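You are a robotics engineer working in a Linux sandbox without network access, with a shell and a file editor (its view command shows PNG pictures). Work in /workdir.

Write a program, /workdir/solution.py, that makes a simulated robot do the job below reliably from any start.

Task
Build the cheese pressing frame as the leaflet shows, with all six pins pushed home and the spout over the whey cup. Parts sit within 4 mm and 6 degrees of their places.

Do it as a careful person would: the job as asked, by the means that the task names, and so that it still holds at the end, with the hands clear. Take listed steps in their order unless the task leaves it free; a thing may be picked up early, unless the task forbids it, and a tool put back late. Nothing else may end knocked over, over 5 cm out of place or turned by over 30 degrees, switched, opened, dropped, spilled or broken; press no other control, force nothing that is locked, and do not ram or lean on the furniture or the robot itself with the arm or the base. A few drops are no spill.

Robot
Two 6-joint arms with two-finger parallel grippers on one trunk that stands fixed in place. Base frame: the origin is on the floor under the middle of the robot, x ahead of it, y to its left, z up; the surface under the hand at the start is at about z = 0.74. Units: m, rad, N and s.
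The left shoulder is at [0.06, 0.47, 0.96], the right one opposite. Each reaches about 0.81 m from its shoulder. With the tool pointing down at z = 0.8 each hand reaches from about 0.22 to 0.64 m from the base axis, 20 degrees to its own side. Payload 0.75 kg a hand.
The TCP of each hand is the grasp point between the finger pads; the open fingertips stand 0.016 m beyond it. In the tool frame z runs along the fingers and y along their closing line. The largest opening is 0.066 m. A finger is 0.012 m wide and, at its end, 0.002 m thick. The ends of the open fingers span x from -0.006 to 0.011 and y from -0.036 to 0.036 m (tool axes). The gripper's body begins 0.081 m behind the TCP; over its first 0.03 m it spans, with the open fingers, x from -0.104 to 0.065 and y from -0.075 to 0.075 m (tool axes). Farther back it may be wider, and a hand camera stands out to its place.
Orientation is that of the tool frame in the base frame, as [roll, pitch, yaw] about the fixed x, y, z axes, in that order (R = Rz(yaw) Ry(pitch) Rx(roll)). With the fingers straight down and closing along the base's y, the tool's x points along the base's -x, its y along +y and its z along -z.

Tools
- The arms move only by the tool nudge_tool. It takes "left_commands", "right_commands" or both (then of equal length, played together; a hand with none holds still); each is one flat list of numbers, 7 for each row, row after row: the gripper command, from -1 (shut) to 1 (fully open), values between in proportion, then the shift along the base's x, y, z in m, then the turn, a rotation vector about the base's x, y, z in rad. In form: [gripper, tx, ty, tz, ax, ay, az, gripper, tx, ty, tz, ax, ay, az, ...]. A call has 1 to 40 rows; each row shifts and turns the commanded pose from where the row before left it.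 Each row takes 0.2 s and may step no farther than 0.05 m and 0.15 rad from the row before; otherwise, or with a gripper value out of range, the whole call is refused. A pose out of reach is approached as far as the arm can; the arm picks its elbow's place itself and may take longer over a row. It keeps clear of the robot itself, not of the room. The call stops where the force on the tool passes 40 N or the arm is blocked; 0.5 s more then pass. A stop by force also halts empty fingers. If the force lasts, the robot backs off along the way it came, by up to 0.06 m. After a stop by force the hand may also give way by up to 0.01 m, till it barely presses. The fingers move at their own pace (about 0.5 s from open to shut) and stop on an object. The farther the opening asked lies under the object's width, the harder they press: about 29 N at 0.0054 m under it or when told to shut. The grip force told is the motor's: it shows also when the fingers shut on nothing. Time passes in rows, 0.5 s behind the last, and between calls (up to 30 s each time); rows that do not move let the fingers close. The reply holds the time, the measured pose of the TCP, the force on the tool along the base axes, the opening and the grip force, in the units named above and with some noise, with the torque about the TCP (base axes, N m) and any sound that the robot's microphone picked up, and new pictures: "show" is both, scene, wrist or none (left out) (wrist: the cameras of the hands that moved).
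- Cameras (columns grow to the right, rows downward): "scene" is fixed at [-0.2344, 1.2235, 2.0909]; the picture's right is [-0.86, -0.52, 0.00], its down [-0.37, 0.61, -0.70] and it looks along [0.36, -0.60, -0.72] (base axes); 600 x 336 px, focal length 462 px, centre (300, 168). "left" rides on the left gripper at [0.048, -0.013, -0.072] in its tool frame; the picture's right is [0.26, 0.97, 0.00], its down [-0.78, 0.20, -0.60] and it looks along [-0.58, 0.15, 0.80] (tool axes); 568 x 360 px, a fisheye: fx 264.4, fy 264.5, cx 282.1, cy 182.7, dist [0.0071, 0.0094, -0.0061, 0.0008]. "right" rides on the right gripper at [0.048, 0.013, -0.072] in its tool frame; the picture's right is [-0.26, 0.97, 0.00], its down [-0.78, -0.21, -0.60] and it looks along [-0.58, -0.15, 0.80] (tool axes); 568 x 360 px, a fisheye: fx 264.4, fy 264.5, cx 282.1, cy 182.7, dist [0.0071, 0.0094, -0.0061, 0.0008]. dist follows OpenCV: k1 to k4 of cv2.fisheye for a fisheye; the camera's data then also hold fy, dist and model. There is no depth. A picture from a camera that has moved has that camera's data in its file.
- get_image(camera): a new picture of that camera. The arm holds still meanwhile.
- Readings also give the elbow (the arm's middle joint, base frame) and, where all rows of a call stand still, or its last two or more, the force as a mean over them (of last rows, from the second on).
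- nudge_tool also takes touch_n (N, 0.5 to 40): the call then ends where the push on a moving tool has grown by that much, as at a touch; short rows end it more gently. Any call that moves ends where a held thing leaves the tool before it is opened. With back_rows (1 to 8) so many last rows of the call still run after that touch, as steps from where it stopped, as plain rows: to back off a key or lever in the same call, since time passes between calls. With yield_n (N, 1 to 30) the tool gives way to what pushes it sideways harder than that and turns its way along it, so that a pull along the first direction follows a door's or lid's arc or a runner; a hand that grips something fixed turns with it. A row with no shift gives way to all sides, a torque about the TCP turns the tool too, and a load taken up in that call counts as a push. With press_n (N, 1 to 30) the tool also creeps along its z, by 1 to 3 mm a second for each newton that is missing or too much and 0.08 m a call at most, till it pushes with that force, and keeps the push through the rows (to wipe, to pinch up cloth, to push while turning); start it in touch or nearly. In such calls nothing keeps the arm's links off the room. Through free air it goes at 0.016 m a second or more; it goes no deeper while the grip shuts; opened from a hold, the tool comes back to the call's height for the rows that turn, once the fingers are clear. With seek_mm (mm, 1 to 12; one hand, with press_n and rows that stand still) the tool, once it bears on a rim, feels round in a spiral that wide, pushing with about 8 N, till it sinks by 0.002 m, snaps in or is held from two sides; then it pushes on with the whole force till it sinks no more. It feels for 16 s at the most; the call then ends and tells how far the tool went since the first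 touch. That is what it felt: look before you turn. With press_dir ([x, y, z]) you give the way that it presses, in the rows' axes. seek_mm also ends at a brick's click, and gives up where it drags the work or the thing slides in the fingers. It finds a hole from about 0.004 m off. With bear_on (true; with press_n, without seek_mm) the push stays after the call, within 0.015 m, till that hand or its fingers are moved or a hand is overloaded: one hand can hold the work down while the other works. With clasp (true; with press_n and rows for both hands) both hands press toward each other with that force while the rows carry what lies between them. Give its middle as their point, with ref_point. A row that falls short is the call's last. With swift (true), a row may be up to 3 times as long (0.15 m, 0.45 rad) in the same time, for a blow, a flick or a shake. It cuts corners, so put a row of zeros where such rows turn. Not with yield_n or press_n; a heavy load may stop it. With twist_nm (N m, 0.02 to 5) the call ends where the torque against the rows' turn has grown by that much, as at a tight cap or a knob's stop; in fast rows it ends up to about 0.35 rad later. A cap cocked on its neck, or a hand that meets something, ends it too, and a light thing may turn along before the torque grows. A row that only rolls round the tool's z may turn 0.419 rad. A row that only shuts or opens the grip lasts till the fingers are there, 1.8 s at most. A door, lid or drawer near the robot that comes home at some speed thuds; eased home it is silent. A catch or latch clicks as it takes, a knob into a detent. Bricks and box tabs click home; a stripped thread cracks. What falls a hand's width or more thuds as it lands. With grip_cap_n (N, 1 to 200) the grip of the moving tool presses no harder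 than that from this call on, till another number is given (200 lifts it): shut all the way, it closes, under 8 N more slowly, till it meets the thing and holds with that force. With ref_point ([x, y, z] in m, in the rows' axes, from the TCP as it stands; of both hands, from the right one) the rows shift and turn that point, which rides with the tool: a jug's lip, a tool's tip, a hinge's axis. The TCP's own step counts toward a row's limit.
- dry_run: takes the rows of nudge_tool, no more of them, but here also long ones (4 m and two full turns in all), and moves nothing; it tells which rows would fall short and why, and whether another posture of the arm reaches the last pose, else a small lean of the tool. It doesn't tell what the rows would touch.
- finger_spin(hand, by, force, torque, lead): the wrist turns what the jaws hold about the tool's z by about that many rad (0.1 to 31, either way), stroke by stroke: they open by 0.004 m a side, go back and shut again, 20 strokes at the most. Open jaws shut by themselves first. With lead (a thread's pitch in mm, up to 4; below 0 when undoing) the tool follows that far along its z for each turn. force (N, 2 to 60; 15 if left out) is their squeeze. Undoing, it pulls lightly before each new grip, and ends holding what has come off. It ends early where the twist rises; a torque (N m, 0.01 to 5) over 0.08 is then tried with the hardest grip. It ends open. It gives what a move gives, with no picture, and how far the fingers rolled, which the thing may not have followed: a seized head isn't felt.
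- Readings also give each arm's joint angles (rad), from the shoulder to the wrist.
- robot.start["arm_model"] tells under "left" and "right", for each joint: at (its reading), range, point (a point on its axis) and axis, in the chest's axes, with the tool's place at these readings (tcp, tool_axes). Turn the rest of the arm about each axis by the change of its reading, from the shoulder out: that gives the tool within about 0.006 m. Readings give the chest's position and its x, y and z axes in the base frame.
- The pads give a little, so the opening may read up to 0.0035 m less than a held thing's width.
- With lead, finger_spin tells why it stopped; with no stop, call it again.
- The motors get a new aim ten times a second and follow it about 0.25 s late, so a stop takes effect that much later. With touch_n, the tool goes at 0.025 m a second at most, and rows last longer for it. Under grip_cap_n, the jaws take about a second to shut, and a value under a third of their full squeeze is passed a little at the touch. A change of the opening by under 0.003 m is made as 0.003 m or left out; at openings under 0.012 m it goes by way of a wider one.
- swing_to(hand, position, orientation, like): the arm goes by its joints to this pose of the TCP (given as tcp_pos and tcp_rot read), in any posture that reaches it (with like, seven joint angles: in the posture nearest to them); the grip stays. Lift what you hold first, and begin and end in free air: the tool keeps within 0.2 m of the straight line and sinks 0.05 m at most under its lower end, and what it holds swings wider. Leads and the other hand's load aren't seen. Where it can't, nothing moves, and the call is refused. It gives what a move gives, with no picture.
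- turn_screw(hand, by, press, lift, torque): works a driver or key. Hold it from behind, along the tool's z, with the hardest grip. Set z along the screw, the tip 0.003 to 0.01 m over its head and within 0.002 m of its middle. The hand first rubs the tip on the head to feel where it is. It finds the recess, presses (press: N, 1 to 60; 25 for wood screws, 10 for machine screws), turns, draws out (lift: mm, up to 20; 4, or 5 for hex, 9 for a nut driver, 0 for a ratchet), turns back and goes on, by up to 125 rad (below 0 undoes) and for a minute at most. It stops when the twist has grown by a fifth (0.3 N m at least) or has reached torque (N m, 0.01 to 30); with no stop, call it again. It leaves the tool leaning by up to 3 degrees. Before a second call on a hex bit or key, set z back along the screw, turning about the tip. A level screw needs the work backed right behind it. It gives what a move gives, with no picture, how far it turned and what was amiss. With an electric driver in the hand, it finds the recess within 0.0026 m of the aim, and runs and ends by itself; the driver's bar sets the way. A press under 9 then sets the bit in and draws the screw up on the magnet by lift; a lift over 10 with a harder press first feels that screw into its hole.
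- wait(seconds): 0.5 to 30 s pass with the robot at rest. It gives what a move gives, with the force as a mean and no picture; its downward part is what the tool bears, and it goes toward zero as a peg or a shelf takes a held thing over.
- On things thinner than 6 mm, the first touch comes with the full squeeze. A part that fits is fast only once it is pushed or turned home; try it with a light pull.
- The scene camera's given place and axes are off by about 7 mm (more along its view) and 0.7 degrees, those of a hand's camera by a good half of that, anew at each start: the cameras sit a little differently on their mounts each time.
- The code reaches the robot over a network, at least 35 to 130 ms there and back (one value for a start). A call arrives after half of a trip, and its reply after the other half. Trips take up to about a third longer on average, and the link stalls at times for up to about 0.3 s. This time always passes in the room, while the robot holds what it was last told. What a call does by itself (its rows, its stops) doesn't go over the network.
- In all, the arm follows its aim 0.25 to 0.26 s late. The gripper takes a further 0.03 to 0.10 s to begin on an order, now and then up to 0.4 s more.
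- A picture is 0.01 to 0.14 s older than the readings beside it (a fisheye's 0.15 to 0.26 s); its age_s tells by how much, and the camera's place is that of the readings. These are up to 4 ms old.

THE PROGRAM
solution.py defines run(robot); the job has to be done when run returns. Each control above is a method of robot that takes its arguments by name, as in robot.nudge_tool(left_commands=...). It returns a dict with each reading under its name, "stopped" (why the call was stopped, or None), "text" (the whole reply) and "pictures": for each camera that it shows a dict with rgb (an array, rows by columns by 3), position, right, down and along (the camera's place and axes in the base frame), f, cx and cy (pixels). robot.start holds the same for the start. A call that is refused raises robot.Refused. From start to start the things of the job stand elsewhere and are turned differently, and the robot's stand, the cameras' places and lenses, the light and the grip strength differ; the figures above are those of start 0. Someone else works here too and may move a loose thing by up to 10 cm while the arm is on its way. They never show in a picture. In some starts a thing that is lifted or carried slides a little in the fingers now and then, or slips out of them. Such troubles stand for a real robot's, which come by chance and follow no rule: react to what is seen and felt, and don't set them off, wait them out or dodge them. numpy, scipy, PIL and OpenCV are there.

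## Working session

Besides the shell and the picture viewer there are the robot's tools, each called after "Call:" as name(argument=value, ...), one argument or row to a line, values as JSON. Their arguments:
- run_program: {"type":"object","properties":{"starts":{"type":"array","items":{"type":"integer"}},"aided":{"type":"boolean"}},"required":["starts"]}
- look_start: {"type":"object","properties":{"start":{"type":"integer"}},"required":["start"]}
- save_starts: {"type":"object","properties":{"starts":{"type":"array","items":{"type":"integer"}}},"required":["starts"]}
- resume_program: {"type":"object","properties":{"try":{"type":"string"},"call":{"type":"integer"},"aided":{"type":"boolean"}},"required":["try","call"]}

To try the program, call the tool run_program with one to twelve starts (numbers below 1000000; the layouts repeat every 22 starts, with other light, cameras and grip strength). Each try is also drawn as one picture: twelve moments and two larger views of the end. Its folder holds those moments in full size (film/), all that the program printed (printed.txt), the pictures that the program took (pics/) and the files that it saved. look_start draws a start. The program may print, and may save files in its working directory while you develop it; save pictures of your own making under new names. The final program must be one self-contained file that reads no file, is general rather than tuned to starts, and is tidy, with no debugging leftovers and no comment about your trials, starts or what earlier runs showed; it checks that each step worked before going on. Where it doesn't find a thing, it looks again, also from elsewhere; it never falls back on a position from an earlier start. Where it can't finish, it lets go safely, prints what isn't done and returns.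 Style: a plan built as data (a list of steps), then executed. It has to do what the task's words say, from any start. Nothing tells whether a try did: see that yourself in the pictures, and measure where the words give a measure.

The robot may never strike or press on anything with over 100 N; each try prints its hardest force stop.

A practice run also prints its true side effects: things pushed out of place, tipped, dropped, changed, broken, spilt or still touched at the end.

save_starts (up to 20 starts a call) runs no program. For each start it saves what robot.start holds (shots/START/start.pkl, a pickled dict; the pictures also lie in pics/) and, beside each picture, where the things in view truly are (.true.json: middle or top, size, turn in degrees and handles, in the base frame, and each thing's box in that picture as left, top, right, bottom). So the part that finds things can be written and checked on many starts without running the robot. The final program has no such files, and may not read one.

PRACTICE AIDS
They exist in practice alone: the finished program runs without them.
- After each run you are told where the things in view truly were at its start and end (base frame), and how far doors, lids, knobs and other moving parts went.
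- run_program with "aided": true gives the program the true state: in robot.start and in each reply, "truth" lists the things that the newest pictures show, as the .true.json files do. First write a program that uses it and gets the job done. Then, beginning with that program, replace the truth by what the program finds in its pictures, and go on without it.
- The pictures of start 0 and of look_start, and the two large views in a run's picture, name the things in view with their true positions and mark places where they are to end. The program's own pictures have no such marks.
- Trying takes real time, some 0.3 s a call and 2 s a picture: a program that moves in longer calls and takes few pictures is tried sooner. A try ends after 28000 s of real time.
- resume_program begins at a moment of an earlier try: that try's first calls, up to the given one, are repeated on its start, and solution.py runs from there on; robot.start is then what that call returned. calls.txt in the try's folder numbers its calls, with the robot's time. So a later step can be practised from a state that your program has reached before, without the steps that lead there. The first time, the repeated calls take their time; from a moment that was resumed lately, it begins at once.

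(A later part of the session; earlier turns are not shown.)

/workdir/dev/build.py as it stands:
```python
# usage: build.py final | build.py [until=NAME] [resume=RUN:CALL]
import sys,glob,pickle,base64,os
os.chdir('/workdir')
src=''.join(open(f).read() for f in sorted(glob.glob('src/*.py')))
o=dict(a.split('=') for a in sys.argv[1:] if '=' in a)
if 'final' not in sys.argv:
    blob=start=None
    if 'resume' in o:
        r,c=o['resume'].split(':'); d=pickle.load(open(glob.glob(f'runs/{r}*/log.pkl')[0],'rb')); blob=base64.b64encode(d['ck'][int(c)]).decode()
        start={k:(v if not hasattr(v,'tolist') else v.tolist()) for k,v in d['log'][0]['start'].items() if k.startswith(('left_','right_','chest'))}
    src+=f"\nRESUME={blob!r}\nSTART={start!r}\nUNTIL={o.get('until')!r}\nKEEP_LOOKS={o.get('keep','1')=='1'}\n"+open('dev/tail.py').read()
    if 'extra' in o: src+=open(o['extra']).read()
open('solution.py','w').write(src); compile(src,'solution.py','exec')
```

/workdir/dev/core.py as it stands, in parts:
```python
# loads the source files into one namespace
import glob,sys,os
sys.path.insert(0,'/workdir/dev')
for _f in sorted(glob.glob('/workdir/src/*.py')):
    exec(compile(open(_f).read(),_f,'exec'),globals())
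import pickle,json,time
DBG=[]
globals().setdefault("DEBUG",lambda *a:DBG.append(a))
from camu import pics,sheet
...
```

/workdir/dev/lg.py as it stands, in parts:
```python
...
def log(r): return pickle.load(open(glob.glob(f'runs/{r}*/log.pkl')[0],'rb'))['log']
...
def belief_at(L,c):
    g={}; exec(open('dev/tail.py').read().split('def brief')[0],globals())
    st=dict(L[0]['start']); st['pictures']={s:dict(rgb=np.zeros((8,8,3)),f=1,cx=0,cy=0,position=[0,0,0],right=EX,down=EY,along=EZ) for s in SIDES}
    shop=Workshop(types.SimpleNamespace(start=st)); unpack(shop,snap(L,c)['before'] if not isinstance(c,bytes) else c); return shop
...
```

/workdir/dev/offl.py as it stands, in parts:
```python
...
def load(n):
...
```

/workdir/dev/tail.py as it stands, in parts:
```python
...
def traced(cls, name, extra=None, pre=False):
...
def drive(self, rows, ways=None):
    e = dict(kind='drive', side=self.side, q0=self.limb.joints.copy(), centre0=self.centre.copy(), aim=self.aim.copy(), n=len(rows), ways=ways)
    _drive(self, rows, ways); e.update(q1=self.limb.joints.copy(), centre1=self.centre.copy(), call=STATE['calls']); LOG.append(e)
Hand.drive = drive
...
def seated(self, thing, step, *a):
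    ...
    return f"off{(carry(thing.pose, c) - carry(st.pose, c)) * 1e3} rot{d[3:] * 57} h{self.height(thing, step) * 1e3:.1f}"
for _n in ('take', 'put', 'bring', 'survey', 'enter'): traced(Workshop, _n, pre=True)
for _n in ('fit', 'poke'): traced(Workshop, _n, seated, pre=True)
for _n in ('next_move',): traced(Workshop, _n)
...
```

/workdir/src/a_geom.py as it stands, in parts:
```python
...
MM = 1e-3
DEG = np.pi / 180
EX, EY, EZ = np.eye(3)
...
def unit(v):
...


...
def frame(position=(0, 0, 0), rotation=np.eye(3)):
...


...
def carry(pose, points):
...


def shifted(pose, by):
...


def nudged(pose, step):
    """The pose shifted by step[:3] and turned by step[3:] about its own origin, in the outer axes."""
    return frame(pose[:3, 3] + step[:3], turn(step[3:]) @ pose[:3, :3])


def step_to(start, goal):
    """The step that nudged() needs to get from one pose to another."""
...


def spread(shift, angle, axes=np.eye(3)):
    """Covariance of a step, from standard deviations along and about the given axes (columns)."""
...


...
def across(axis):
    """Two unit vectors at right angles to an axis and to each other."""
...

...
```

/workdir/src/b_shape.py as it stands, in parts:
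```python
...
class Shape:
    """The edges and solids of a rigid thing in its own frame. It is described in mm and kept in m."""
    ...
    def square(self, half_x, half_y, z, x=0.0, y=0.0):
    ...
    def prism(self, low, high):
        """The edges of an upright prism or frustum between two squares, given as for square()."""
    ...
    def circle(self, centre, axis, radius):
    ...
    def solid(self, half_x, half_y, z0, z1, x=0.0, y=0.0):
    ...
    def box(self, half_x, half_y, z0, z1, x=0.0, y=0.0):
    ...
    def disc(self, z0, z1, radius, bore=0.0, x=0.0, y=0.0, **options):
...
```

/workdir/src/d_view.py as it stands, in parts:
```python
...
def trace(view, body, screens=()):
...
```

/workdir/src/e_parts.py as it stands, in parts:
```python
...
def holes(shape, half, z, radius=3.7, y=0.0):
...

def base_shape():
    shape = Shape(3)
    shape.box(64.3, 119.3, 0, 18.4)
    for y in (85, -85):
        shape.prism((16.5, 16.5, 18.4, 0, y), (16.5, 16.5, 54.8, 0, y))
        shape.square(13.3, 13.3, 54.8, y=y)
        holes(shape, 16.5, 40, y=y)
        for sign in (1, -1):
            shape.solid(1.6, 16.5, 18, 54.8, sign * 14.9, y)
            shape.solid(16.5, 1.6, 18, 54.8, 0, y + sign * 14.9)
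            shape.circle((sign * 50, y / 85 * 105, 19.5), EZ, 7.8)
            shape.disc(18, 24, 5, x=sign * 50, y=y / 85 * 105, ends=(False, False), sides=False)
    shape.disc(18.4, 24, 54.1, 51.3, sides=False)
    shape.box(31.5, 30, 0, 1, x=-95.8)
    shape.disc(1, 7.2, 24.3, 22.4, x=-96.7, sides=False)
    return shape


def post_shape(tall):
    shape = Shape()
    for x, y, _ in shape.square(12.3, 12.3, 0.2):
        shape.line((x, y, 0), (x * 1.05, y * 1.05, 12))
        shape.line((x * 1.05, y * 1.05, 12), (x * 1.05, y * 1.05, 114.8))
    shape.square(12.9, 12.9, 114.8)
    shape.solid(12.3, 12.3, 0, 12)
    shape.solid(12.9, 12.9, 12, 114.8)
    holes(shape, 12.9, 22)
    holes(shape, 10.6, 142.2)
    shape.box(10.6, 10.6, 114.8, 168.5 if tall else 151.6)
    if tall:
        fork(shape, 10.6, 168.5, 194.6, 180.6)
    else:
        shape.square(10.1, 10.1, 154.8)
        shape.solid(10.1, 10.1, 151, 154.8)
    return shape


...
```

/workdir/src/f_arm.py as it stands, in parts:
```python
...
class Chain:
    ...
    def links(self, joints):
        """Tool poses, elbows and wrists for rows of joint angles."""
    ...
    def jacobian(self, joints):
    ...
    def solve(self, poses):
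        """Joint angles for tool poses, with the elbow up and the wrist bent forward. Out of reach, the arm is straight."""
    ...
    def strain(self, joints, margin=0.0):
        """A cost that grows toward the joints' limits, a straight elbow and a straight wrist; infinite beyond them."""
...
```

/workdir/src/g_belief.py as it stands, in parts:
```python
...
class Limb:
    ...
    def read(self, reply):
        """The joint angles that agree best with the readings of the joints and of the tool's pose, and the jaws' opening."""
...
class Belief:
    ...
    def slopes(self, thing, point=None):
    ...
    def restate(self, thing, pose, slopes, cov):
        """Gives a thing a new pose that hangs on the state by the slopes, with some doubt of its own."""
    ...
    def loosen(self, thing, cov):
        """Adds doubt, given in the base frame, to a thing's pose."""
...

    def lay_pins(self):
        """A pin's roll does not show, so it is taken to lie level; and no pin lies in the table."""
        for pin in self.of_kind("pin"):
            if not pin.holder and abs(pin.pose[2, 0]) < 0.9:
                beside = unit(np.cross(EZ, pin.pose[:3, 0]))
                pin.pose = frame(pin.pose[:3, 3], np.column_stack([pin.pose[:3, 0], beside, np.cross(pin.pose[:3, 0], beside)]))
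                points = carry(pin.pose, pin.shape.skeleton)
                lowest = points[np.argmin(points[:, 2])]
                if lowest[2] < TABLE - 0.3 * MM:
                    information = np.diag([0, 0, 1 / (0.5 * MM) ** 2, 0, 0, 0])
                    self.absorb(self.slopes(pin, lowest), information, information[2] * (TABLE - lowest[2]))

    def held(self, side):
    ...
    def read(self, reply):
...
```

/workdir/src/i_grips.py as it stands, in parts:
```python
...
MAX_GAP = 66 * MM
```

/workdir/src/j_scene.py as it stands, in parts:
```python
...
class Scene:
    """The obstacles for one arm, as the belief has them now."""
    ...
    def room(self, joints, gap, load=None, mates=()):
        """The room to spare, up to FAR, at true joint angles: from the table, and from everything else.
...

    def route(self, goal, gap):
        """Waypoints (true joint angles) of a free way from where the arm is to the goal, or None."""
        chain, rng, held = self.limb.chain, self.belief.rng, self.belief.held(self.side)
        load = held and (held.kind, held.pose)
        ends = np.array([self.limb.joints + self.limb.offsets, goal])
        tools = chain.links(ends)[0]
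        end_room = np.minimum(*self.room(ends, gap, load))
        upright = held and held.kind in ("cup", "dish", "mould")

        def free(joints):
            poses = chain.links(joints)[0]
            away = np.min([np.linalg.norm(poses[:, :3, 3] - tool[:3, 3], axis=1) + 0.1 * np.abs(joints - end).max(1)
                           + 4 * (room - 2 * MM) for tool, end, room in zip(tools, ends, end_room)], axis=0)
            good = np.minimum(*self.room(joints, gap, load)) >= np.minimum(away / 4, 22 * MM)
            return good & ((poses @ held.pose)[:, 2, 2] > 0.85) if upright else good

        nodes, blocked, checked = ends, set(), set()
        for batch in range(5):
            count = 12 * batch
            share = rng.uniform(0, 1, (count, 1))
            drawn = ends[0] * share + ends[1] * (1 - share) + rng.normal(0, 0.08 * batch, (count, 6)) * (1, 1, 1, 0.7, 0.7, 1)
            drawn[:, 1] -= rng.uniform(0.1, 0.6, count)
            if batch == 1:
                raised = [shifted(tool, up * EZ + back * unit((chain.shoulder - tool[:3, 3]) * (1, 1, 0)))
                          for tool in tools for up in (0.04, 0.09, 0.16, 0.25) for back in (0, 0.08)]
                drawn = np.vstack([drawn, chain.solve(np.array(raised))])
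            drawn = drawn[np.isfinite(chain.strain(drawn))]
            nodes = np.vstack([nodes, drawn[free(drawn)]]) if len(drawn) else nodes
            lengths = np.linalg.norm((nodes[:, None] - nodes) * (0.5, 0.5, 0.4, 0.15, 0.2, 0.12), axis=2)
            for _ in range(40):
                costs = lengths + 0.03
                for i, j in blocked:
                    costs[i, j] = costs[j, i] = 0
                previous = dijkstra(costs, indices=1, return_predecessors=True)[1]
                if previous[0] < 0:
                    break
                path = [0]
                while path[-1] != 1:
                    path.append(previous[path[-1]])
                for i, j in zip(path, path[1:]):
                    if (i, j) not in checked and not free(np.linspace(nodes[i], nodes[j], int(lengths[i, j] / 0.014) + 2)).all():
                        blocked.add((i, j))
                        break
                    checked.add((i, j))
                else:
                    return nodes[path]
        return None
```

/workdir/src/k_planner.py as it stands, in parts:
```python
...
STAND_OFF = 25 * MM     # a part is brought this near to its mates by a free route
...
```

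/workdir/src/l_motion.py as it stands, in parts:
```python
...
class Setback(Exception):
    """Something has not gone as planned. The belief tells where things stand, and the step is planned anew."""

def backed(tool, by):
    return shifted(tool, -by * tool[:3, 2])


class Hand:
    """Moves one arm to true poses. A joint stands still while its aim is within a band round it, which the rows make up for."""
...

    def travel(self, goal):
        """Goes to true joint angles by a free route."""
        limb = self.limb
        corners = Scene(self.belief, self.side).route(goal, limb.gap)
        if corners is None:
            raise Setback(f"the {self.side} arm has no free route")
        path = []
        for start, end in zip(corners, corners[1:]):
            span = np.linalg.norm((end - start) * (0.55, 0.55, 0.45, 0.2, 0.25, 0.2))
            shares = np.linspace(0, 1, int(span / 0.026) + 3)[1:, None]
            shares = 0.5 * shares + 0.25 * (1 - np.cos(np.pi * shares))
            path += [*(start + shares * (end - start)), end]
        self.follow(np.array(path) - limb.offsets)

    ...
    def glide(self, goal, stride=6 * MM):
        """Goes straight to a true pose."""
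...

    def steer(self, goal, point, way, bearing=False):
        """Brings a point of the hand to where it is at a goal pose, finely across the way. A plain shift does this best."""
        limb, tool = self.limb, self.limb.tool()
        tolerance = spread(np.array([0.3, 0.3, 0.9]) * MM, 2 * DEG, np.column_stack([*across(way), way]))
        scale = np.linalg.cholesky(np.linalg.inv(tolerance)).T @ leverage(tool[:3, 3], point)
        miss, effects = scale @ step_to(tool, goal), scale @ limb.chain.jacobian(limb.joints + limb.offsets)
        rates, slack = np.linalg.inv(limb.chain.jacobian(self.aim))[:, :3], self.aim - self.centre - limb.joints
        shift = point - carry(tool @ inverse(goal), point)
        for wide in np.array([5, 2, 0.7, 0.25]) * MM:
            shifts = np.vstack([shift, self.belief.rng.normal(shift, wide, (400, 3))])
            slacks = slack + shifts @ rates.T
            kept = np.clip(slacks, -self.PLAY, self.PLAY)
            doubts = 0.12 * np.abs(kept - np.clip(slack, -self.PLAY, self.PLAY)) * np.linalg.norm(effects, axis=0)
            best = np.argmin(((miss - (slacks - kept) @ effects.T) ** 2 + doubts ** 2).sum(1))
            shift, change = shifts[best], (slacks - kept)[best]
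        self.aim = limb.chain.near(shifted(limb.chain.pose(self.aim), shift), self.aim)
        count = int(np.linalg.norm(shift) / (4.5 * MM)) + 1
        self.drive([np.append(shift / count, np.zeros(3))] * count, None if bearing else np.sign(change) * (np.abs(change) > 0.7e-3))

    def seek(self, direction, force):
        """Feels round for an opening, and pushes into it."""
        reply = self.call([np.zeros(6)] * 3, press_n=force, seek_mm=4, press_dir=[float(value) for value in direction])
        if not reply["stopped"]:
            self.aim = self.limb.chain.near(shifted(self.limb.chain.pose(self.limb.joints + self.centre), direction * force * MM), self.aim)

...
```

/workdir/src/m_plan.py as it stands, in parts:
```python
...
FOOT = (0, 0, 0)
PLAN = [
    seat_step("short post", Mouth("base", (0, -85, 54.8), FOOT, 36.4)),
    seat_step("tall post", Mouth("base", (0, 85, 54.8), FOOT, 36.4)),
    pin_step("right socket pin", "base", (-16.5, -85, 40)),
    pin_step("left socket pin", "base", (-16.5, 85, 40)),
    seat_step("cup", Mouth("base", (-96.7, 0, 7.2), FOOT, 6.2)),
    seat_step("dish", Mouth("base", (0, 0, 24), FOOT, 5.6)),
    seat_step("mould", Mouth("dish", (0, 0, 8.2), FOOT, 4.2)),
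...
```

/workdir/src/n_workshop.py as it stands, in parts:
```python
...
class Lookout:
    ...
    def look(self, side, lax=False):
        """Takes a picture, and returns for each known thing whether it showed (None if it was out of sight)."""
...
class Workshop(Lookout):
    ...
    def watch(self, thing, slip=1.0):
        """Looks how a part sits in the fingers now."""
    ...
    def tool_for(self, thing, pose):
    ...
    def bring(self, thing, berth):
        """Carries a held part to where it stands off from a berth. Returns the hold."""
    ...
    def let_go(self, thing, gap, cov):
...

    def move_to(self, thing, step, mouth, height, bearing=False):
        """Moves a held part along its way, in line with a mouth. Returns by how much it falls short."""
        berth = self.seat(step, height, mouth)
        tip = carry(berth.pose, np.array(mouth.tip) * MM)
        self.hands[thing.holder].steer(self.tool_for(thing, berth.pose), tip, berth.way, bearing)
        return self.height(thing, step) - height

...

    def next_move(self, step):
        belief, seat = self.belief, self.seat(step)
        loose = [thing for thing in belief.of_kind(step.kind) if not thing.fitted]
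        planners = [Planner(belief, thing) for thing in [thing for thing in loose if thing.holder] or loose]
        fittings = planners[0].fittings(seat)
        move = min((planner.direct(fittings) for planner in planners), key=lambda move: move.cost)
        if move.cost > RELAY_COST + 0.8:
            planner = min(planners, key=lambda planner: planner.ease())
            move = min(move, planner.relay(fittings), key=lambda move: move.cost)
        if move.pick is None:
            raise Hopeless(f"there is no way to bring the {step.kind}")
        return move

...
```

```bash
cd /workdir
python - <<'E'
p='src/e_parts.py'; s=open(p).read()
a=s.index('def base_shape'); b=s.index('def post_shape')
s=s[:a]+'''def base_shape():
    shape = Shape(3)
    shape.box(64.5, 119.5, 0, 20)
    for y in (85, -85):
        shape.prism((16.5, 16.5, 20, 0, y), (16.5, 16.5, 56, 0, y))
        shape.square(13.3, 13.3, 56, y=y)
        holes(shape, 16.5, 42, y=y)
        for sign in (1, -1):
            shape.solid(1.6, 16.5, 20, 56, sign * 14.9, y)
            shape.solid(16.5, 1.6, 20, 56, 0, y + sign * 14.9)
            shape.circle((sign * 50, y / 85 * 105, 21), EZ, 7.8)
            shape.disc(20, 25.5, 5, x=sign * 50, y=y / 85 * 105, ends=(False, False), sides=False)
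    shape.disc(20, 26, 54.1, 51.3, sides=False)
    shape.box(31.5, 30, 0, 3, x=-95.8)
    shape.disc(3, 9, 24.3, 22.4, x=-96.7, sides=False)
    return shape


'''+s[b:]
open(p,'w').write(s)

p='src/m_plan.py'; s=open(p).read()
s=s.replace('54.8), FOOT, 36.4','56), FOOT, 36').replace('85, 40))','85, 42))').replace('(-96.7, 0, 7.2), FOOT, 6.2','(-96.7, 0, 9), FOOT, 6').replace('(0, 0, 24), FOOT, 5.6','(0, 0, 26), FOOT, 6')
open(p,'w').write(s)

p='src/l_motion.py'; s=open(p).read()
a=s.index('    PLAY = '); b=s.index('    def travel(')
s=s[:a]+'''    PLAY = np.array([2.6, 3.5, 6.8, 2.2, 3.0, 2.0]) * 1e-3
    PLAY_BY_REACH = np.array([0, 21, 3, 0, 0, 0]) * 1e-3
    SAG_BY_REACH = np.array([0, 37, 28, 46, 16, 0]) * 1e-3
    RUN_UP = np.array([5, 14, 12]) * 1e-3

    def __init__(self, robot, belief, side):
        self.robot, self.belief, self.side, self.limb = robot, belief, side, belief.limbs[side]
        self.bias, self.opening, self.parked = np.zeros(6), MAX_GAP, False
        self.aim = self.band(self.limb.joints)[0]

    def band(self, joints):
        """The middle and the half width of the aims at which the joints stay where they are."""
        reach = self.limb.chain.jacobian(joints)[2]
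        return joints + self.bias + self.SAG_BY_REACH * reach, self.PLAY + self.PLAY_BY_REACH * np.abs(reach)

    def call(self, rows, **options):
        """Sends rows of steps, and takes in the readings."""
        order = 2 * self.opening / MAX_GAP - 1
        commands = [float(value) for row in rows for value in (order, *row)]
        reply = self.robot.nudge_tool(**{self.side + "_commands": commands}, **options)
        self.belief.read(reply)
        self.parked = False
        if reply["stopped"]:
            self.aim, self.bias = self.limb.joints.copy(), np.zeros(6)
        return reply

    def drive(self, rows, ways=None):
        """Runs rows to their end. Told which way each joint was driven through free air, it finds the bands anew."""
        rows = rows + [np.zeros(6)]
        for first in range(0, len(rows), 40):
            stopped = self.call(rows[first:first + 40])["stopped"]
            if stopped:
                raise Setback(f"the {self.side} arm was stopped: {stopped}")
        if ways is not None:
            middle, play = self.band(self.limb.joints)
            slack = self.aim - middle
            self.bias = self.bias + slack - np.where(ways == 0, np.clip(slack, -play, play), ways * play)

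    def rows_to(self, aim):
        step = step_to(self.limb.chain.pose(self.aim), self.limb.chain.pose(aim))
        count = int(max(np.linalg.norm(step[:3]) / 0.048, np.linalg.norm(step[3:]) / 0.145)) + 1
        self.aim = aim
        return [step / count] * count

    def follow(self, path):
        """Runs through rows of joint readings."""
        at, rows, ways = self.limb.joints, [], np.zeros(6)
        for joints in path:
            change = np.where(np.abs(joints - at) > 0.4e-3, joints - at, 0)
            at, ways = at + change, np.where(change == 0, ways, np.sign(change))
            middle, play = self.band(at)
            rows += self.rows_to(middle + ways * play)
        self.drive(rows, ways)

    def relax(self):
        """Stops pushing."""
        self.drive(self.rows_to(self.band(self.limb.joints)[0]))

'''+s[b:]
s=s.replace('''        rates, slack = np.linalg.inv(limb.chain.jacobian(self.aim))[:, :3], self.aim - self.centre - limb.joints
''','''        middle, play = self.band(limb.joints)
        rates, slack = np.linalg.inv(limb.chain.jacobian(self.aim))[:, :3], self.aim - middle
''').replace("np.clip(slacks, -self.PLAY, self.PLAY)","np.clip(slacks, -play, play)").replace("np.clip(slack, -self.PLAY, self.PLAY)","np.clip(slack, -play, play)")
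s=s.replace("self.limb.chain.pose(self.limb.joints + self.centre)","self.limb.chain.pose(self.band(self.limb.joints)[0])")
s=s.replace('''    def steer(self''','''    def run_up(self, goal, natural):
        """A shift much like the natural one, from which each large joint has some way to go to the goal, and one way only."""
        chain = self.limb.chain
        start, end = chain.solve(np.array([shifted(goal, natural), goal]))
        start[:3] = end[:3] + np.copysign(np.maximum(np.abs(start - end)[:3], self.RUN_UP), (start - end)[:3])
        return np.subtract(*chain.links(np.array([start, end]))[2])

    def steer(self''')
open(p,'w').write(s)

p='src/j_scene.py'; s=open(p).read()
a=s.index('        upright = held and'); b=s.index('            drawn = drawn[np.isfinite')
s=s[:a]+'''        upright = held and held.kind in ("cup", "dish", "mould")

        def free(joints):
            poses = chain.links(joints)[0]
            away = np.min([np.linalg.norm(poses[:, :3, 3] - tool[:3, 3], axis=1) + 0.1 * np.abs(joints - end).max(1)
                           + 4 * (room - 2 * MM) for tool, end, room in zip(tools, ends, end_room)], axis=0)
            good = np.minimum(*self.room(joints, gap, load)) >= np.minimum(away / 4, clearance)
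            return good & ((poses @ held.pose)[:, 2, 2] > 0.7) if upright else good

        nodes, checked = ends, set()
        for batch, clearance in enumerate(np.array([22, 22, 15, 10, 7, 4]) * MM):
            count, blocked = 12 * batch, set()
            share = rng.uniform(0, 1, (count, 1))
            drawn = ends[0] * share + ends[1] * (1 - share) + rng.normal(0, 0.08 * batch, (count, 6)) * (1, 1, 1, 0.7, 0.7, 1)
            drawn[:, 1] -= rng.uniform(0.1, 0.6, count)
            if batch in (1, 3):
                raised = [shifted(tool, up * EZ + back * unit((chain.shoulder - tool[:3, 3]) * (1, 1, 0)))
                          for tool in tools for up in (0.04, 0.09, 0.16, 0.25) for back in (0, 0.08)]
                drawn = np.vstack([drawn, chain.solve(np.array(raised + [backed(tool, 0.06) for tool in tools]))])
'''+s[b:]
open(p,'w').write(s)

p='src/l_motion.py'; s=open(p).read()
d='''def backed(tool, by):
    return shifted(tool, -by * tool[:3, 2])


'''
s=s.replace(d,''); open(p,'w').write(s)
p='src/a_geom.py'; s=open(p).read(); s=s.replace('def nudged',d+'def nudged'); open(p,'w').write(s)

p='src/g_belief.py'; s=open(p).read()
s=s.replace('''    def lay_pins(self):''','''    def tie(self, thing, mate, pose, cov):
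        """Takes a thing to be at a pose that hangs on a mate, give or take the covariance."""
        self.restate(thing, pose, self.slopes(mate, pose[:3, 3]), cov)

    def lay_pins(self):''').replace("if not pin.holder and abs(pin.pose[2, 0]) < 0.9:","if not (pin.holder or pin.fitted) and abs(pin.pose[2, 0]) < 0.9:")
open(p,'w').write(s)

p='src/n_workshop.py'; s=open(p).read()
a=s.index('    def move_to(self'); b=s.index('    def next_move')
s=s[:a]+'''    def move_to(self, thing, step, mouth, height, aside=np.zeros(3), bearing=False):
        """Moves a held part along its way, in line with a mouth. Returns by how much it falls short."""
        berth = self.seat(step, height, mouth)
        pose = shifted(berth.pose, aside)
        self.hands[thing.holder].steer(self.tool_for(thing, pose), carry(pose, np.array(mouth.tip) * MM), berth.way, bearing)
        return self.height(thing, step) - height

    def enter(self, thing, step, mouth):
        """Lines a part up with a mouth and starts it in."""
        hand, depth, way = self.hands[thing.holder], mouth.depth * MM, self.seat(step).way
        over = depth + 2.5 * MM

        def ready():
            return self.tool_for(thing, self.seat(step, over, mouth).pose)

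        run_up = hand.run_up(ready(), 12 * MM * way) if mouth is step.mouths[0] else 10 * MM * way
        hand.glide(shifted(ready(), run_up), 4 * MM)
        self.watch(thing, 0.5)
        hand.glide(shifted(ready(), 0.6 * run_up), 4 * MM)
        for share in (0.27, 0):
            self.move_to(thing, step, mouth, over, share * run_up)
        if depth > 10 * MM and self.move_to(thing, step, mouth, depth - 8 * MM, bearing=True) > 4.5 * MM:
            hand.seek(-way, 8)
            if self.height(thing, step) > depth - 3 * MM:
                raise Setback(f"the {thing.kind} does not go in")

    def slide(self, thing, step, mouth, goal):
        """Slides a part on in its mouths, until it is at a height or meets something."""
        while (height := self.height(thing, step)) > goal + 3.5 * MM:
            stage = goal if height < goal + 22 * MM else height - 16 * MM
            if self.move_to(thing, step, mouth, stage, bearing=True) > 6 * MM or stage == goal:
                return

    def fit(self, thing, step):
        belief, hand = self.belief, self.hands[thing.holder]
        hold = self.bring(thing, self.seat(step))
        for mouth, following in zip(step.mouths, step.mouths[1:] + (None,)):
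            if self.height(thing, step) > mouth.depth * MM - 3 * MM:
                self.enter(thing, step, mouth)
            self.slide(thing, step, mouth, (following.depth + 20) * MM if following else -2 * MM)
        hand.relax()
        height = max(self.height(thing, step), 0) * (thing.kind == "pin")
        self.let_go(thing, hold.gap, np.zeros((6, 6)))
        for part in self.parts.values():
            if part.kind != "base":
                belief.loosen(part, spread([0.3 * MM, 0.3 * MM, 0.1 * MM], 0.5 * DEG))
        thing.fitted, self.parts[step.name] = True, thing
        self.review(hand, step, height)
        if thing.kind == "pin" and self.height(thing, step) > 1 * MM:
            self.poke(thing, step, hand)

    def review(self, hand, step, height=0.0):
        """Looks at a part that should now be in its seat, or stand out from it by about a height."""
        seat, thing = self.seat(step, height), self.parts[step.name]
        cov = spread(np.array([0.6, 0.6, 2.5]) * MM, 1.5 * DEG, np.column_stack([*across(seat.way), seat.way]))
        self.belief.tie(thing, self.parts[step.mouths[0].mate], seat.pose, cov)
        return self.look(hand.side).get(thing)

    def poke(self, pin, step, hand):
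        """Pushes a pin home with the fingertips."""
        way, tip, rotation = self.seat(step).way, np.array([-1.6, 0, 16]) * MM, hand.limb.tool()[:3, :3]

        def at(out):
            knob = carry(pin.pose, [-21.9 * MM, 0, 0]) - 1.5 * MM * EZ
            return frame(knob + out * way - rotation @ tip, rotation)

        hand.opening = 0.0
        hand.glide(at(14 * MM))
        for out in (4 * MM, -self.height(pin, step) - 4 * MM):
            hand.steer(at(out), carry(at(out), tip), way, out < 0)
        hand.opening = MAX_GAP / 2
        hand.glide(backed(at(14 * MM), 30 * MM))
        self.review(hand, step)

'''+s[b:]
open(p,'w').write(s)
p='dev/tail.py'; s=open(p).read()
s=s.replace("centre0=self.centre.copy()","centre0=self.bias.copy()").replace("centre1=self.centre.copy()","centre1=self.bias.copy()")
s=s.replace("for _n in ('fit', 'poke'): traced","traced(Workshop, 'review', lambda s, h, st, *a: seated(s, s.parts[st.name], st))\nfor _n in ('fit', 'poke'): traced").replace("traced(Workshop, _n, seated, pre=True)","traced(Workshop, _n, pre=True)")
open(p,'w').write(s)
E
python dev/build.py until=dish && sed -i 's/^shop=belief_at.*//' dev/t.py && cat > dev/t.py <<'E'
from lg import *
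d=pickle.load(open(glob.glob('runs/025*/log.pkl')[0],'rb')); shop=belief_at(d['log'],d['ck'][279]); b=shop.belief
th=b.held('right'); step=PLAN[5]; berth=shop.seat(step)
T=shop.tool_for(th,shifted(berth.pose,(berth.depth+STAND_OFF)*berth.way)); l=b.limbs['right']; q=l.chain.solve(T)[0]
np.set_printoptions(precision=3,suppress=True); t=time.time(); print(Scene(b,'right').route(q,l.gap),time.time()-t)
E
python dev/t.py
```

```text
None 4.5553693771362305
```

```bash
cd /workdir && cat >> dev/t.py <<'E'
sc=Scene(b,'right'); ch=l.chain; T0=l.tool()
for u0 in (0.09,0.16,0.25):
  for u1 in (0.09,0.16):
    A,B=ch.solve(np.array([shifted(T0,u0*EZ),shifted(T,u1*EZ)])); P=np.linspace(A,B,9); print(u0,u1,ch.strain(A),ch.strain(B),np.minimum(*sc.room(P,l.gap,(th.kind,th.pose))),(ch.links(P)[0]@th.pose)[:,2,2].min())
print(ch.links(P)[0][:,:3,3])
E
python dev/t.py
```

```text
None 4.4102394580841064
0.09 0.09 0.0 0.052863428077853075 [ 0.03   0.03   0.028 -0.005 -0.009 -0.012 -0.006 -0.01   0.024] 0.7784945136708435
0.09 0.16 0.0 0.574900434969472 [ 0.03   0.03   0.029 -0.006 -0.008 -0.008 -0.009 -0.003  0.027] 0.7687586274864808
0.16 0.09 0.0486587778858429 0.052863428077853075 [ 0.03   0.03   0.03  -0.005 -0.01  -0.006 -0.008 -0.011  0.024] 0.770986815472137
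0.16 0.16 0.0486587778858429 0.574900434969472 [ 0.03   0.03   0.03   0.007  0.005 -0.002 -0.004  0.002  0.027] 0.7616218751683355
0.25 0.09 inf 0.052863428077853075 [ 0.03   0.03   0.03   0.024 -0.002 -0.006 -0.006 -0.009  0.024] 0.7391647743938117
0.25 0.16 inf 0.574900434969472 [0.03  0.03  0.03  0.03  0.027 0.011 0.003 0.01  0.027] 0.7299284177096084
[[ 0.523 -0.221  1.041]
 [ 0.52  -0.179  1.025]
 [ 0.514 -0.138  1.01 ]
 [ 0.504 -0.099  0.997]
 [ 0.492 -0.061  0.987]
 [ 0.476 -0.024  0.979]
 [ 0.455  0.013  0.975]
 [ 0.43   0.049  0.974]
 [ 0.4    0.086  0.975]]
```

```bash
cd /workdir && python - <<'E'
p='src/j_scene.py'; s=open(p).read()
a=s.index('    def route(self')
s=s[:a]+'''    def route(self, goal, gap):
        """Waypoints (true joint angles) of a free way from where the arm is to the goal, or None.

        Edges between drawn nodes are checked as the search comes upon them, and cost the more the tighter they are.
        """
        chain, rng, held = self.limb.chain, self.belief.rng, self.belief.held(self.side)
        load = held and (held.kind, held.pose)
        ends = np.array([self.limb.joints + self.limb.offsets, goal])
        tools = chain.links(ends)[0]
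        end_room = np.minimum(*self.room(ends, gap, load))

        def toll(joints):
            poses, room = chain.links(joints)[0], np.minimum(*self.room(joints, gap, load))
            wanted = np.min([np.linalg.norm(poses[:, :3, 3] - tool[:3, 3], axis=1) / 4 + 0.025 * np.abs(joints - end).max(1)
                             + there - 2 * MM for tool, end, there in zip(tools, ends, end_room)], axis=0).clip(max=22 * MM)
            tipped = (poses @ held.pose)[:, 2, 2] < 0.6 if held and held.kind in ("cup", "dish", "mould") else False
            return np.where((room < np.minimum(wanted, 4 * MM)) | tipped, np.inf, 0.003 * (np.maximum(wanted - room, 0) / MM) ** 2)

        def draw(count):
            share = rng.uniform(-0.3, 1.3, (count, 2)).clip(0, 1)
            places = tools[0, :3, 3] + share[:, :1] * (tools[1, :3, 3] - tools[0, :3, 3])
            inward = unit((chain.shoulder - places) * (1, 1, 0))
            poses = chain.links(ends[0] + np.where(np.arange(6) < 3, share[:, :1], share[:, 1:]) * (ends[1] - ends[0]))[0]
            poses[:, :3, 3] = places + rng.uniform(0.03, 0.25, (count, 1)) * EZ + rng.uniform(0, 0.15, (count, 1)) * inward
            return chain.solve(poses) + rng.normal(0, 0.004 * count, (count, 6)) * (1, 0.5, 0.5, 1, 1, 1)

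        raised = [shifted(tool, up * EZ) for tool in tools for up in (0.04, 0.08, 0.13, 0.2)] + [backed(tool, 0.06) for tool in tools]
        nodes, node_tolls, tolls, best = np.zeros((0, 6)), np.zeros(0), {}, None
        for batch, drawn in enumerate(itertools.chain([ends, chain.solve(np.array(raised))], map(draw, (20, 30, 40, 60)))):
            added = np.where(np.isfinite(chain.strain(drawn)), toll(drawn), np.inf) if batch else np.zeros(2)
            nodes, node_tolls = np.vstack([nodes, drawn[np.isfinite(added)]]), np.append(node_tolls, added[np.isfinite(added)])
            lengths = np.linalg.norm((nodes[:, None] - nodes) * (0.5, 0.5, 0.4, 0.15, 0.2, 0.12), axis=2)
            for _ in range(50):
                costs = lengths + 0.03 + np.maximum(node_tolls[:, None], node_tolls)
                for (i, j), paid in tolls.items():
                    costs[i, j] = costs[j, i] = lengths[i, j] + 0.03 + paid
                totals, previous = dijkstra(costs, indices=1, return_predecessors=True)
                if previous[0] < 0:
                    break
                path = [0]
                while path[-1] != 1:
                    path.append(previous[path[-1]])
                edges = [tuple(sorted(edge)) for edge in zip(path, path[1:])]
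                unknown = [edge for edge in edges if edge not in tolls]
                if not unknown:
                    best = nodes[path]
                    if sum(tolls[edge] for edge in edges) < 0.02 + 0.08 * batch:
                        return best
                    break
                i, j = max(unknown, key=lengths.__getitem__)
                tolls[i, j] = toll(np.linspace(nodes[i], nodes[j], int(lengths[i, j] / 0.014) + 2)).max()
        return best
'''
s=s.replace("totals, previous = dijkstra(costs, indices=1, return_predecessors=True)","previous = dijkstra(costs, indices=1, return_predecessors=True)[1]")
open(p,'w').write(s)
E
cat > dev/t.py <<'E'
from lg import *
d=pickle.load(open(glob.glob('runs/025*/log.pkl')[0],'rb')); shop=belief_at(d['log'],d['ck'][279]); b=shop.belief
th=b.held('right'); step=PLAN[5]; berth=shop.seat(step)
T=shop.tool_for(th,shifted(berth.pose,(berth.depth+STAND_OFF)*berth.way)); l=b.limbs['right']; q=l.chain.solve(T)[0]
np.set_printoptions(precision=3,suppress=True); sc=Scene(b,'right')
for k in range(5):
    t=time.time(); r=sc.route(q,l.gap); print(time.time()-t, r is not None and (len(r),[np.minimum(*sc.room(np.linspace(a,c,30),l.gap,(th.kind,th.pose))).min().round(4) for a,c in zip(r,r[1:])]))
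E
python dev/t.py
```

```text
3.7570250034332275 False
2.216747999191284 (4, [np.float64(0.0232), np.float64(0.0267), np.float64(0.0113)])
2.6860344409942627 False
1.82008695602417 (4, [np.float64(0.0258), np.float64(0.03), np.float64(0.0113)])
2.3883450031280518 False
```

```bash
cd /workdir && python - <<'E'
p='src/j_scene.py'; s=open(p).read()
a=s.index('        def draw(count):')
s=s[:a]+'''        def detour(joints, wide):
            """A node near these joint angles that is clear of everything, if there is one."""
            pose = chain.pose(joints)
            poses = np.repeat(pose[None], 24, 0)
            inward = unit((chain.shoulder - pose[:3, 3]) * (1, 1, 0))
            shifts = rng.uniform(0, wide, (24, 1)) * EZ + rng.uniform(0, wide, (24, 1)) ** 2 / wide * inward + rng.normal(0, wide / 8, (24, 3))
            poses[:, :3, 3] += shifts
            drawn = chain.solve(poses)
            drawn[:, 3:] = np.where(rng.random((24, 1)) < 0.5, joints[3:], drawn[:, 3:])
            costs = np.linalg.norm(shifts, axis=1) + 0.03 * chain.strain(drawn) + toll(drawn) + 10 * (self.FAR - np.minimum(*self.room(drawn, gap, load)))
            return drawn[np.argsort(costs)[:min(np.isfinite(costs).sum(), 1)]]

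        raised = chain.solve(np.array([pose for tool in tools for pose in (shifted(tool, 0.05 * EZ), shifted(tool, 0.12 * EZ), backed(tool, 0.06))]))
        nodes, tolls, best = np.vstack([ends, raised[np.isfinite(chain.strain(raised) + toll(raised))]]), {}, None
        for turn_count in range(150):
            lengths = np.linalg.norm((nodes[:, None] - nodes) * (0.5, 0.5, 0.4, 0.15, 0.2, 0.12), axis=2)
            costs = lengths + 0.03 + 0.02 * turn_count * lengths ** 2
            for (i, j), paid in tolls.items():
                costs[i, j] = costs[j, i] = lengths[i, j] + 0.03 + paid
            previous = dijkstra(costs, indices=1, return_predecessors=True)[1]
            if previous[0] < 0:
                nodes = np.vstack([nodes, detour(nodes[rng.integers(len(nodes), size=2)].mean(0), 0.3)])
                continue
            path = [0]
            while path[-1] != 1:
                path.append(previous[path[-1]])
            edges = [tuple(sorted(edge)) for edge in zip(path, path[1:])]
            unknown = [edge for edge in edges if edge not in tolls]
            if not unknown:
                best = nodes[path]
                if sum(tolls[edge] for edge in edges) < 0.02 + 0.005 * turn_count:
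                    break
            i, j = max(unknown, key=lengths.__getitem__) if unknown else max(edges, key=tolls.get)
            line = np.linspace(nodes[i], nodes[j], int(lengths[i, j] / 0.014) + 2)
            paid = toll(line)
            tolls[i, j] = paid.max()
            if paid.max() > 0.02:
                nodes = np.vstack([nodes, detour(line[rng.choice(np.flatnonzero(paid == paid.max()))], 0.12 + 0.002 * turn_count)])
        return best
'''
open(p,'w').write(s)
E
python dev/t.py
```

```text
2.065993547439575 (6, [np.float64(0.0247), np.float64(0.0297), np.float64(0.0266), np.float64(0.0217), np.float64(0.0113)])
1.6696336269378662 (6, [np.float64(0.0238), np.float64(0.024), np.float64(0.0229), np.float64(0.0226), np.float64(0.0113)])
1.3575947284698486 (6, [np.float64(0.0242), np.float64(0.0289), np.float64(0.0234), np.float64(0.0219), np.float64(0.0113)])
1.5595612525939941 (6, [np.float64(0.0258), np.float64(0.0289), np.float64(0.0272), np.float64(0.027), np.float64(0.0113)])
1.4325237274169922 (6, [np.float64(0.0251), np.float64(0.0194), np.float64(0.0257), np.float64(0.0206), np.float64(0.0113)])
```

```bash
cd /workdir && python dev/build.py resume=025:226 until="right bar pin"
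```

```text
(no output)
```

Call:
resume_program(
  try="025_start33",
  call=226,
)

```text
start 33: the program ran to its end; ended at 806 s after 178 calls; force stops 0; side effects: none; picture: runs/027_start33/film.png
truly, at the start (base frame, m): tall post middle [0.583, 0.375, 0.753], turned 78.0 degrees; short post middle [0.522, 0.37, 0.753], turned 90.0 degrees; spouted dish middle [0.561, -0.198, 0.754], turned 6.0 degrees; baby cheese mould middle [0.681, -0.279, 0.77], turned 107.0 degrees; blue follower middle [0.376, -0.14, 0.755], turned -164.0 degrees; guide bar middle [0.451, 0.373, 0.749], turned -88.0 degrees; forked plunger middle [0.315, 0.296, 0.75], turned -127.0 degrees; press lever middle [0.557, 0.125, 0.751], turned -67.0 degrees; weight peg middle [0.447, -0.447, 0.78], turned -175.0 degrees; knobbed pin middle [0.424, 0.178, 0.748], turned -96.0 degrees; knobbed pin middle [0.274, 0.023, 0.748], turned -134.0 degrees; knobbed pin middle [0.343, -0.018, 0.748], turned -149.0 degrees; knobbed pin middle [0.26, -0.405, 0.75], turned 32.0 degrees; knobbed pin middle [0.267, -0.343, 0.756], turned -104.0 degrees; knobbed pin middle [0.389, -0.362, 0.748], turned -123.0 degrees; large iron weight middle [0.497, -0.327, 0.748], turned -112.0 degrees
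truly, at the end (base frame, m): tall post middle [0.43, 0.135, 0.857], turned 90.0 degrees; short post middle [0.43, -0.035, 0.837], turned 90.0 degrees; spouted dish middle [0.413, 0.052, 0.775], turned -94.0 degrees; baby cheese mould middle [0.43, 0.052, 0.794], turned 132.0 degrees; blue follower middle [0.431, 0.052, 0.821], turned 83.0 degrees; guide bar middle [0.43, 0.05, 0.884], turned -90.0 degrees; forked plunger middle [0.315, 0.296, 0.75], turned -127.0 degrees; press lever middle [0.557, 0.125, 0.751], turned -67.0 degrees; weight peg middle [0.447, -0.447, 0.78], turned -175.0 degrees; knobbed pin middle [0.424, 0.178, 0.748], turned -96.0 degrees; knobbed pin middle [0.415, -0.036, 0.901], turned -86.0 degrees; knobbed pin middle [0.343, -0.018, 0.748], turned -149.0 degrees; knobbed pin middle [0.421, -0.035, 0.782], turned -91.0 degrees; knobbed pin middle [0.267, -0.343, 0.756], turned -104.0 degrees; knobbed pin middle [0.422, 0.135, 0.782], turned -88.0 degrees; large iron weight middle [0.497, -0.327, 0.748], turned -112.0 degrees
calls 404 pics 38 real 487 s, in calls 445 s; checkpoints [226, 253, 282, 307, 334, 370, 404]
```

```bash
cd /workdir && cat > dev/tr.sh <<'E'
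# tr.sh RUN [from] [to] : compact trace
awk -v a=${2:-0} -v b=${3:-99999} '$1>=a && $1<=b' /workdir/runs/$1*/trace.txt | grep -v -E "^[0-9]+ +(jaws [1-9]|bring $|fit $|enter $|poke $|/bring -> )" | sed -E 's/ -> None//; s/ +/ /g; s/\[ /[/g; s/ \]/]/g' | cut -c1-170
E
bash dev/tr.sh 027 | awk '/take/{t=1} /held:/{t=0} !(t && /glide|steer|look|jaws/)'
```

```text
226 ==== STEP cup call 226
226 next_move cup -> move cup 0.4 
226 take cup left c0.0+0.0 w43 gap63 z[0 21 -98] x[0 98 21] at[0 -5 26]
241 look l 7 held:True dtool [-0.1 0.5 -0.1] dheld [-0.3 0.1 -0.2 -0.4 -0.1 -0.1]
243 look l 5 held:True dtool [0.3 0.6 1.2] dheld [0. -0.2 -0.3 0.3 -0.1 0.1]
244 glide err[-2.6 1. -2.8 0.2 -0. -0.4] F[1.3 -3.3 0.9]
245 look l 5 held:True dtool [-0. 0.5 0.] dheld [-0.1 -0. 0. 0. -0.2 0.]
246 glide err[2.3 -1.7 2.9 -0.4 -0. 0.1] F[-1.6 2.5 1.7]
247 steer err[-1.2 2.3 -1.8 -0.7 0.1 0.4] F[2.8 -3.8 0.]
247 move_to 8.5m -> 2.1m 
248 steer err[0.4 -0.9 2.2 -0.7 0.1 0.4] F[-3.1 7.3 0.7]
248 move_to 8.5m -> 2.2m 
249 steer err[-0.1 -1.9 6. -1.5 -0.3 0.7] F[-1. 2.8 11.8]
249 move_to -2.0m -> 6.0m 
252 glide err[0.4 -2.3 -1.3 0.5 -0.3 0.1] F[-0.4 -0.6 -4.8]
253 look l 8 dtool [-0.2 0.8 -0.2]
253 review -> True off[-1.5 0.1 1.6] rot[-0.5 -0.4 -0.] h1.6
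253 ==== STEP dish call 253
253 next_move dish -> move dish 0.6 
253 take dish right c0.0+0.1 w4 gap24 z[43 25 -87] x[75 43 50] at[-32 37 24]
269 look r 4 held:True dtool [0.2 -0.8 -0.7] dheld [-1.5 -0.1 -1. -0.3 -0.8 0.6]
272 look r 9 -pin held:True dtool [-0.6 0.9 0.7] dheld [-0. -0.1 0.2 0.1 0. 0.1]
273 glide err[-0.4 0.7 0.5 -0. 0.2 0.2] F[1. 1.8 2.1]
274 look r 8 -pin held:True dtool [-0.8 -0.5 -0.3] dheld [-0. -0. 0. 0. -0. 0.]
275 glide err[0. -0.9 -0.1 0. 0.2 0.3] F[1.2 1. 0.5]
276 steer err[-0.5 -0.8 -1. -0.1 0.2 0.3] F[0.3 -1.6 1.]
276 move_to 8.5m -> 2.9m 
277 steer err[-0.4 -0.6 -0.5 -0.5 0.3 0.3] F[-5.4 -11.4 0.5]
277 move_to 8.5m -> -0.5m 
278 steer err[1.1 1.5 2.8 -0.5 0.1 -0.] F[-5.5 -13.7 3.8]
278 move_to -2.0m -> 2.8m 
281 glide err[0.5 0.5 1.4 -0. -0.5 0.] F[5. 10.9 -3.7]
282 look r 13 dtool [-0.8 -0. -0.1]
282 review -> True off[0.6 0.4 1.3] rot[-0.4 0.3 0.3] h1.2
282 ==== STEP mould call 282
282 next_move mould -> move mould 0.2 
282 take mould right c0.0+0.1 w4 gap24 z[0 50 -87] x[0 87 50] at[36 -8 60]
295 look r 2 held:True dtool [-0.8 0.1 -0.4] dheld [0.2 -0.1 -0.5 0.7 1.2 0.2]
297 look r 10 held:True dtool [-0.9 0.6 0.2] dheld [0. -0.1 0.2 0.2 0.1 0.1]
298 glide err[1.8 -0.1 0.2 -0.1 0.1 0.3] F[1.2 2.6 0.2]
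299 look r 12 held:True dtool [-0.8 0.2 0.9] dheld [0.1 0. 0.2 0. 0.2 -0.]
300 glide err[1. 1.7 4.9 0.7 -0.6 -0.1] F[1.5 3.7 0.2]
301 steer err[-1.3 -3.6 -5.9 -0. -0.1 -0.3] F[-1.1 -3.7 -2.3]
301 move_to 6.7m -> -2.5m 
302 steer err[-0.4 0.5 1.6 0.3 -0.4 -0.4] F[-5.7 -14.1 -0.5]
302 move_to 6.7m -> 1.6m 
303 steer err[1. 0.8 2. 0.2 -0.3 -0.2] F[-4.9 -8.9 0.]
303 move_to -2.0m -> 2.0m 
306 glide err[1.6 0.9 0.9 0.2 -0.2 -0.3] F[0.3 0.7 -4.]
307 look r 11 dtool [-0.8 -0. -0.9]
307 review -> True off[-0.5 0.6 -1.3] rot[0.1 -0.8 0.] h-1.3
307 ==== STEP follower call 307
307 next_move follower -> move follower 0.7 
307 take follower right c0.0+0.3 w31 gap51 z[0 60 -80] x[0 -80 -60] at[0 -2 28]
320 look r 7 -follower held:False dtool [-0.9 -0.8 -0.8] dheld [0.1 -0. -0.1 -0. 0. 0.]
323 look r 8 -follower held:False dtool [-0.6 0.7 0.2] dheld [-0. 0. 0. 0. 0. 0.]
324 glide err[0. 0.1 1. 0.1 -0.4 -0.1] F[-3.2 -8.9 1.1]
325 look r 9 -follower held:False dtool [-1.1 0.1 -0.5] dheld [-0. -0. 0. -0. 0. 0.]
326 glide err[-0.7 0.3 -1.3 -0.4 0.1 0.] F[-5.9 -11.7 -0.2]
327 steer err[0.6 -0.3 1.6 -0.3 0. -0.1] F[-2.6 -6.5 1.1]
327 move_to 20.5m -> 4.9m 
328 steer err[-0.2 -0. -0.6 -0.6 0.2 -0.1] F[-5.7 -12.7 0.6]
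328 move_to 20.5m -> -0.6m 
329 steer err[0.1 0.3 0.5 0.1 0. -0.1] F[2.2 3.3 1.5]
329 move_to 10.0m -> 0.5m 
330 steer err[1. -0.1 2.6 0.3 -0.3 0.1] F[-0.5 4.5 4.3]
330 move_to -2.0m -> 2.6m 
333 glide err[0.1 0.4 1. 0.2 -0. 0.] F[6. 13.6 -1.7]
334 look r 10 dtool [-0.5 0.7 -0.2]
334 review -> True off[0.2 0.1 1.1] rot[-0.3 0. -0.] h1.1
334 ==== STEP guide bar call 334
334 next_move guide bar -> move guide bar 0.1 
334 take guide bar left c0.0+0.1 w38 gap58 z[0 -21 -98] x[0 -98 21] at[0 27 18]
349 look l 2 held:True dtool [-0.4 0.5 0.] dheld [0.5 0.1 -0.1 -0.6 -0.2 -0.2]
351 look l 10 held:True dtool [-0.5 0.2 0.9] dheld [0. -0. 0. 0.1 0. -0.]
352 glide err[0.9 0.1 -1. 0.2 0. -0.] F[10.8 -8.8 1.3]
353 look l 10 held:True dtool [-0.4 0.3 0.1] dheld [-0. -0. -0. 0. 0. 0.]
354 glide err[0.3 0.4 0.3 -0.1 0.1 0.4] F[1.1 -1.1 2.7]
355 steer err[-0. 0.3 0.8 -0.1 0.1 0.3] F[0. -2.3 2.6]
355 move_to 82.3m -> 6.1m 
356 steer err[-0.3 -0. 0. -0.1 0.1 0.3] F[0.6 -1.2 0.9]
356 move_to 82.3m -> 0.2m 
357 steer err[-0.6 0.8 -1.5 0. 0.2 0.2] F[2.8 -1.8 1.3]
357 move_to 71.8m -> -1.5m 
358 steer err[0.7 -0.1 2.2 0.3 0.5 0.2] F[-3.9 3. -0.3]
358 move_to 60.0m -> 1.8m 
359 glide err[0.1 1.1 -0.8 0.1 -0.1 -0.1] F[8.3 -7.6 -0.8]
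360 look l 11 held:True dtool [0. 0.1 -0.1] dheld [-0. -0. -0. 0. 0.1 0.]
361 glide err[-0.7 0.2 -0.8 -0.1 0.1 0.] F[1.9 -0.7 1.8]
362 steer err[-1. 0.2 -0.1 -0. 0.2 0.1] F[-0.2 1.7 1.3]
362 move_to 42.5m -> 2.6m 
363 steer err[-0.4 -0.6 0.6 -0.1 0.2 0.] F[1. -0.2 2.4]
363 move_to 42.5m -> 0.4m 
364 steer err[-0.6 0.2 1.2 -0.1 0.1 -0.4] F[-0.1 -1. 1.2]
364 move_to 32.0m -> 1.1m 
365 steer err[0.1 -0.5 2.1 -0.2 0.1 -0.3] F[0.2 -1.6 2.4]
365 move_to 17.1m -> 1.8m 
366 steer err[-1.1 -0.6 3.4 -0.3 0.1 -0.6] F[0.4 -0.5 3.]
366 move_to -2.0m -> 2.9m 
369 glide err[1.4 -1.5 1.5 0. -0.3 0.3] F[0.6 -1.1 -3.7]
370 look l 11 dtool [-0.5 0.5 0.3]
370 review -> True off[-0.4 -0.2 0.8] rot[-0.7 0.7 -0.3] h0.8
370 ==== STEP right bar pin call 370
370 next_move pin -> move pin 0.9 
370 take pin right c0.0+0.4 w16 gap36 z[21 0 -98] x[-98 0 -21] at[-12 0 12]
386 look r 6 held:True dtool [-1.1 0.6 0.8] dheld [-0.1 0.2 -0.5 -0.1 -0.7 -0.4]
388 look r 16 held:True dtool [0.2 0.6 0.1] dheld [0.5 0.2 -0.7 -0.1 0.4 -0.4]
389 glide err[-0.9 -0. -0.2 -0.1 -0.1 0.2] F[-4.4 -8.6 -1.3]
390 look r 16 held:True dtool [-0.7 -0.2 -0.4] dheld [0. 0. -0.1 -0. -0. -0.]
391 glide err[-0.6 0.7 -0.3 -0.1 -0. 0.3] F[-5. -8.9 -1.]
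392 steer err[0.9 -1.4 0.1 -0.1 -0.1 0.2] F[-2.1 -5.1 -0.8]
392 move_to 42.5m -> 2.3m 
393 steer err[-0.4 0.4 -1. 0. -0.1 0.1] F[-4.4 -7.9 -0.1]
393 move_to 42.5m -> 0.4m 
394 steer err[-3.4 2.1 1. 0.2 0.1 -0.] F[-7.7 -8. -0.3]
394 move_to 32.0m -> 3.4m 
395 steer err[-6.9 1.9 -1.5 -0.1 0.6 0.2] F[-5.8 -9. -1.2]
395 move_to 19.4m -> 6.9m 
398 glide err[-0.2 0.8 -0.7 -0. 0.2 -0.2] F[0.9 0. -4.3]
399 look r 13 dtool [0.4 0.1 -0.2]
399 review -> True off[-25.9 -0.2 0.] rot[0. -1.1 -1.3] h25.9
400 glide err[-0.1 -0.9 1.9 -0.1 -0.5 0.3] F[5.5 10.5 0.1]
401 steer err[-1.6 -1.1 0.3 1. -1.1 0.3] F[1.7 2.9 2.1]
402 steer err[-21.1 9.9 -0.3 0.9 0.2 1.8] F[-16.5 -13.8 3.6]
403 glide err[-0.2 2. -0.5 0.3 0.2 0.2] F[5.4 10.7 -0.8]
404 look r 14 -pin dtool [-0. 0.2 0.2]
404 review -> False off[-0. -0. 0.] rot[0. 0. 0.] h0.0
```

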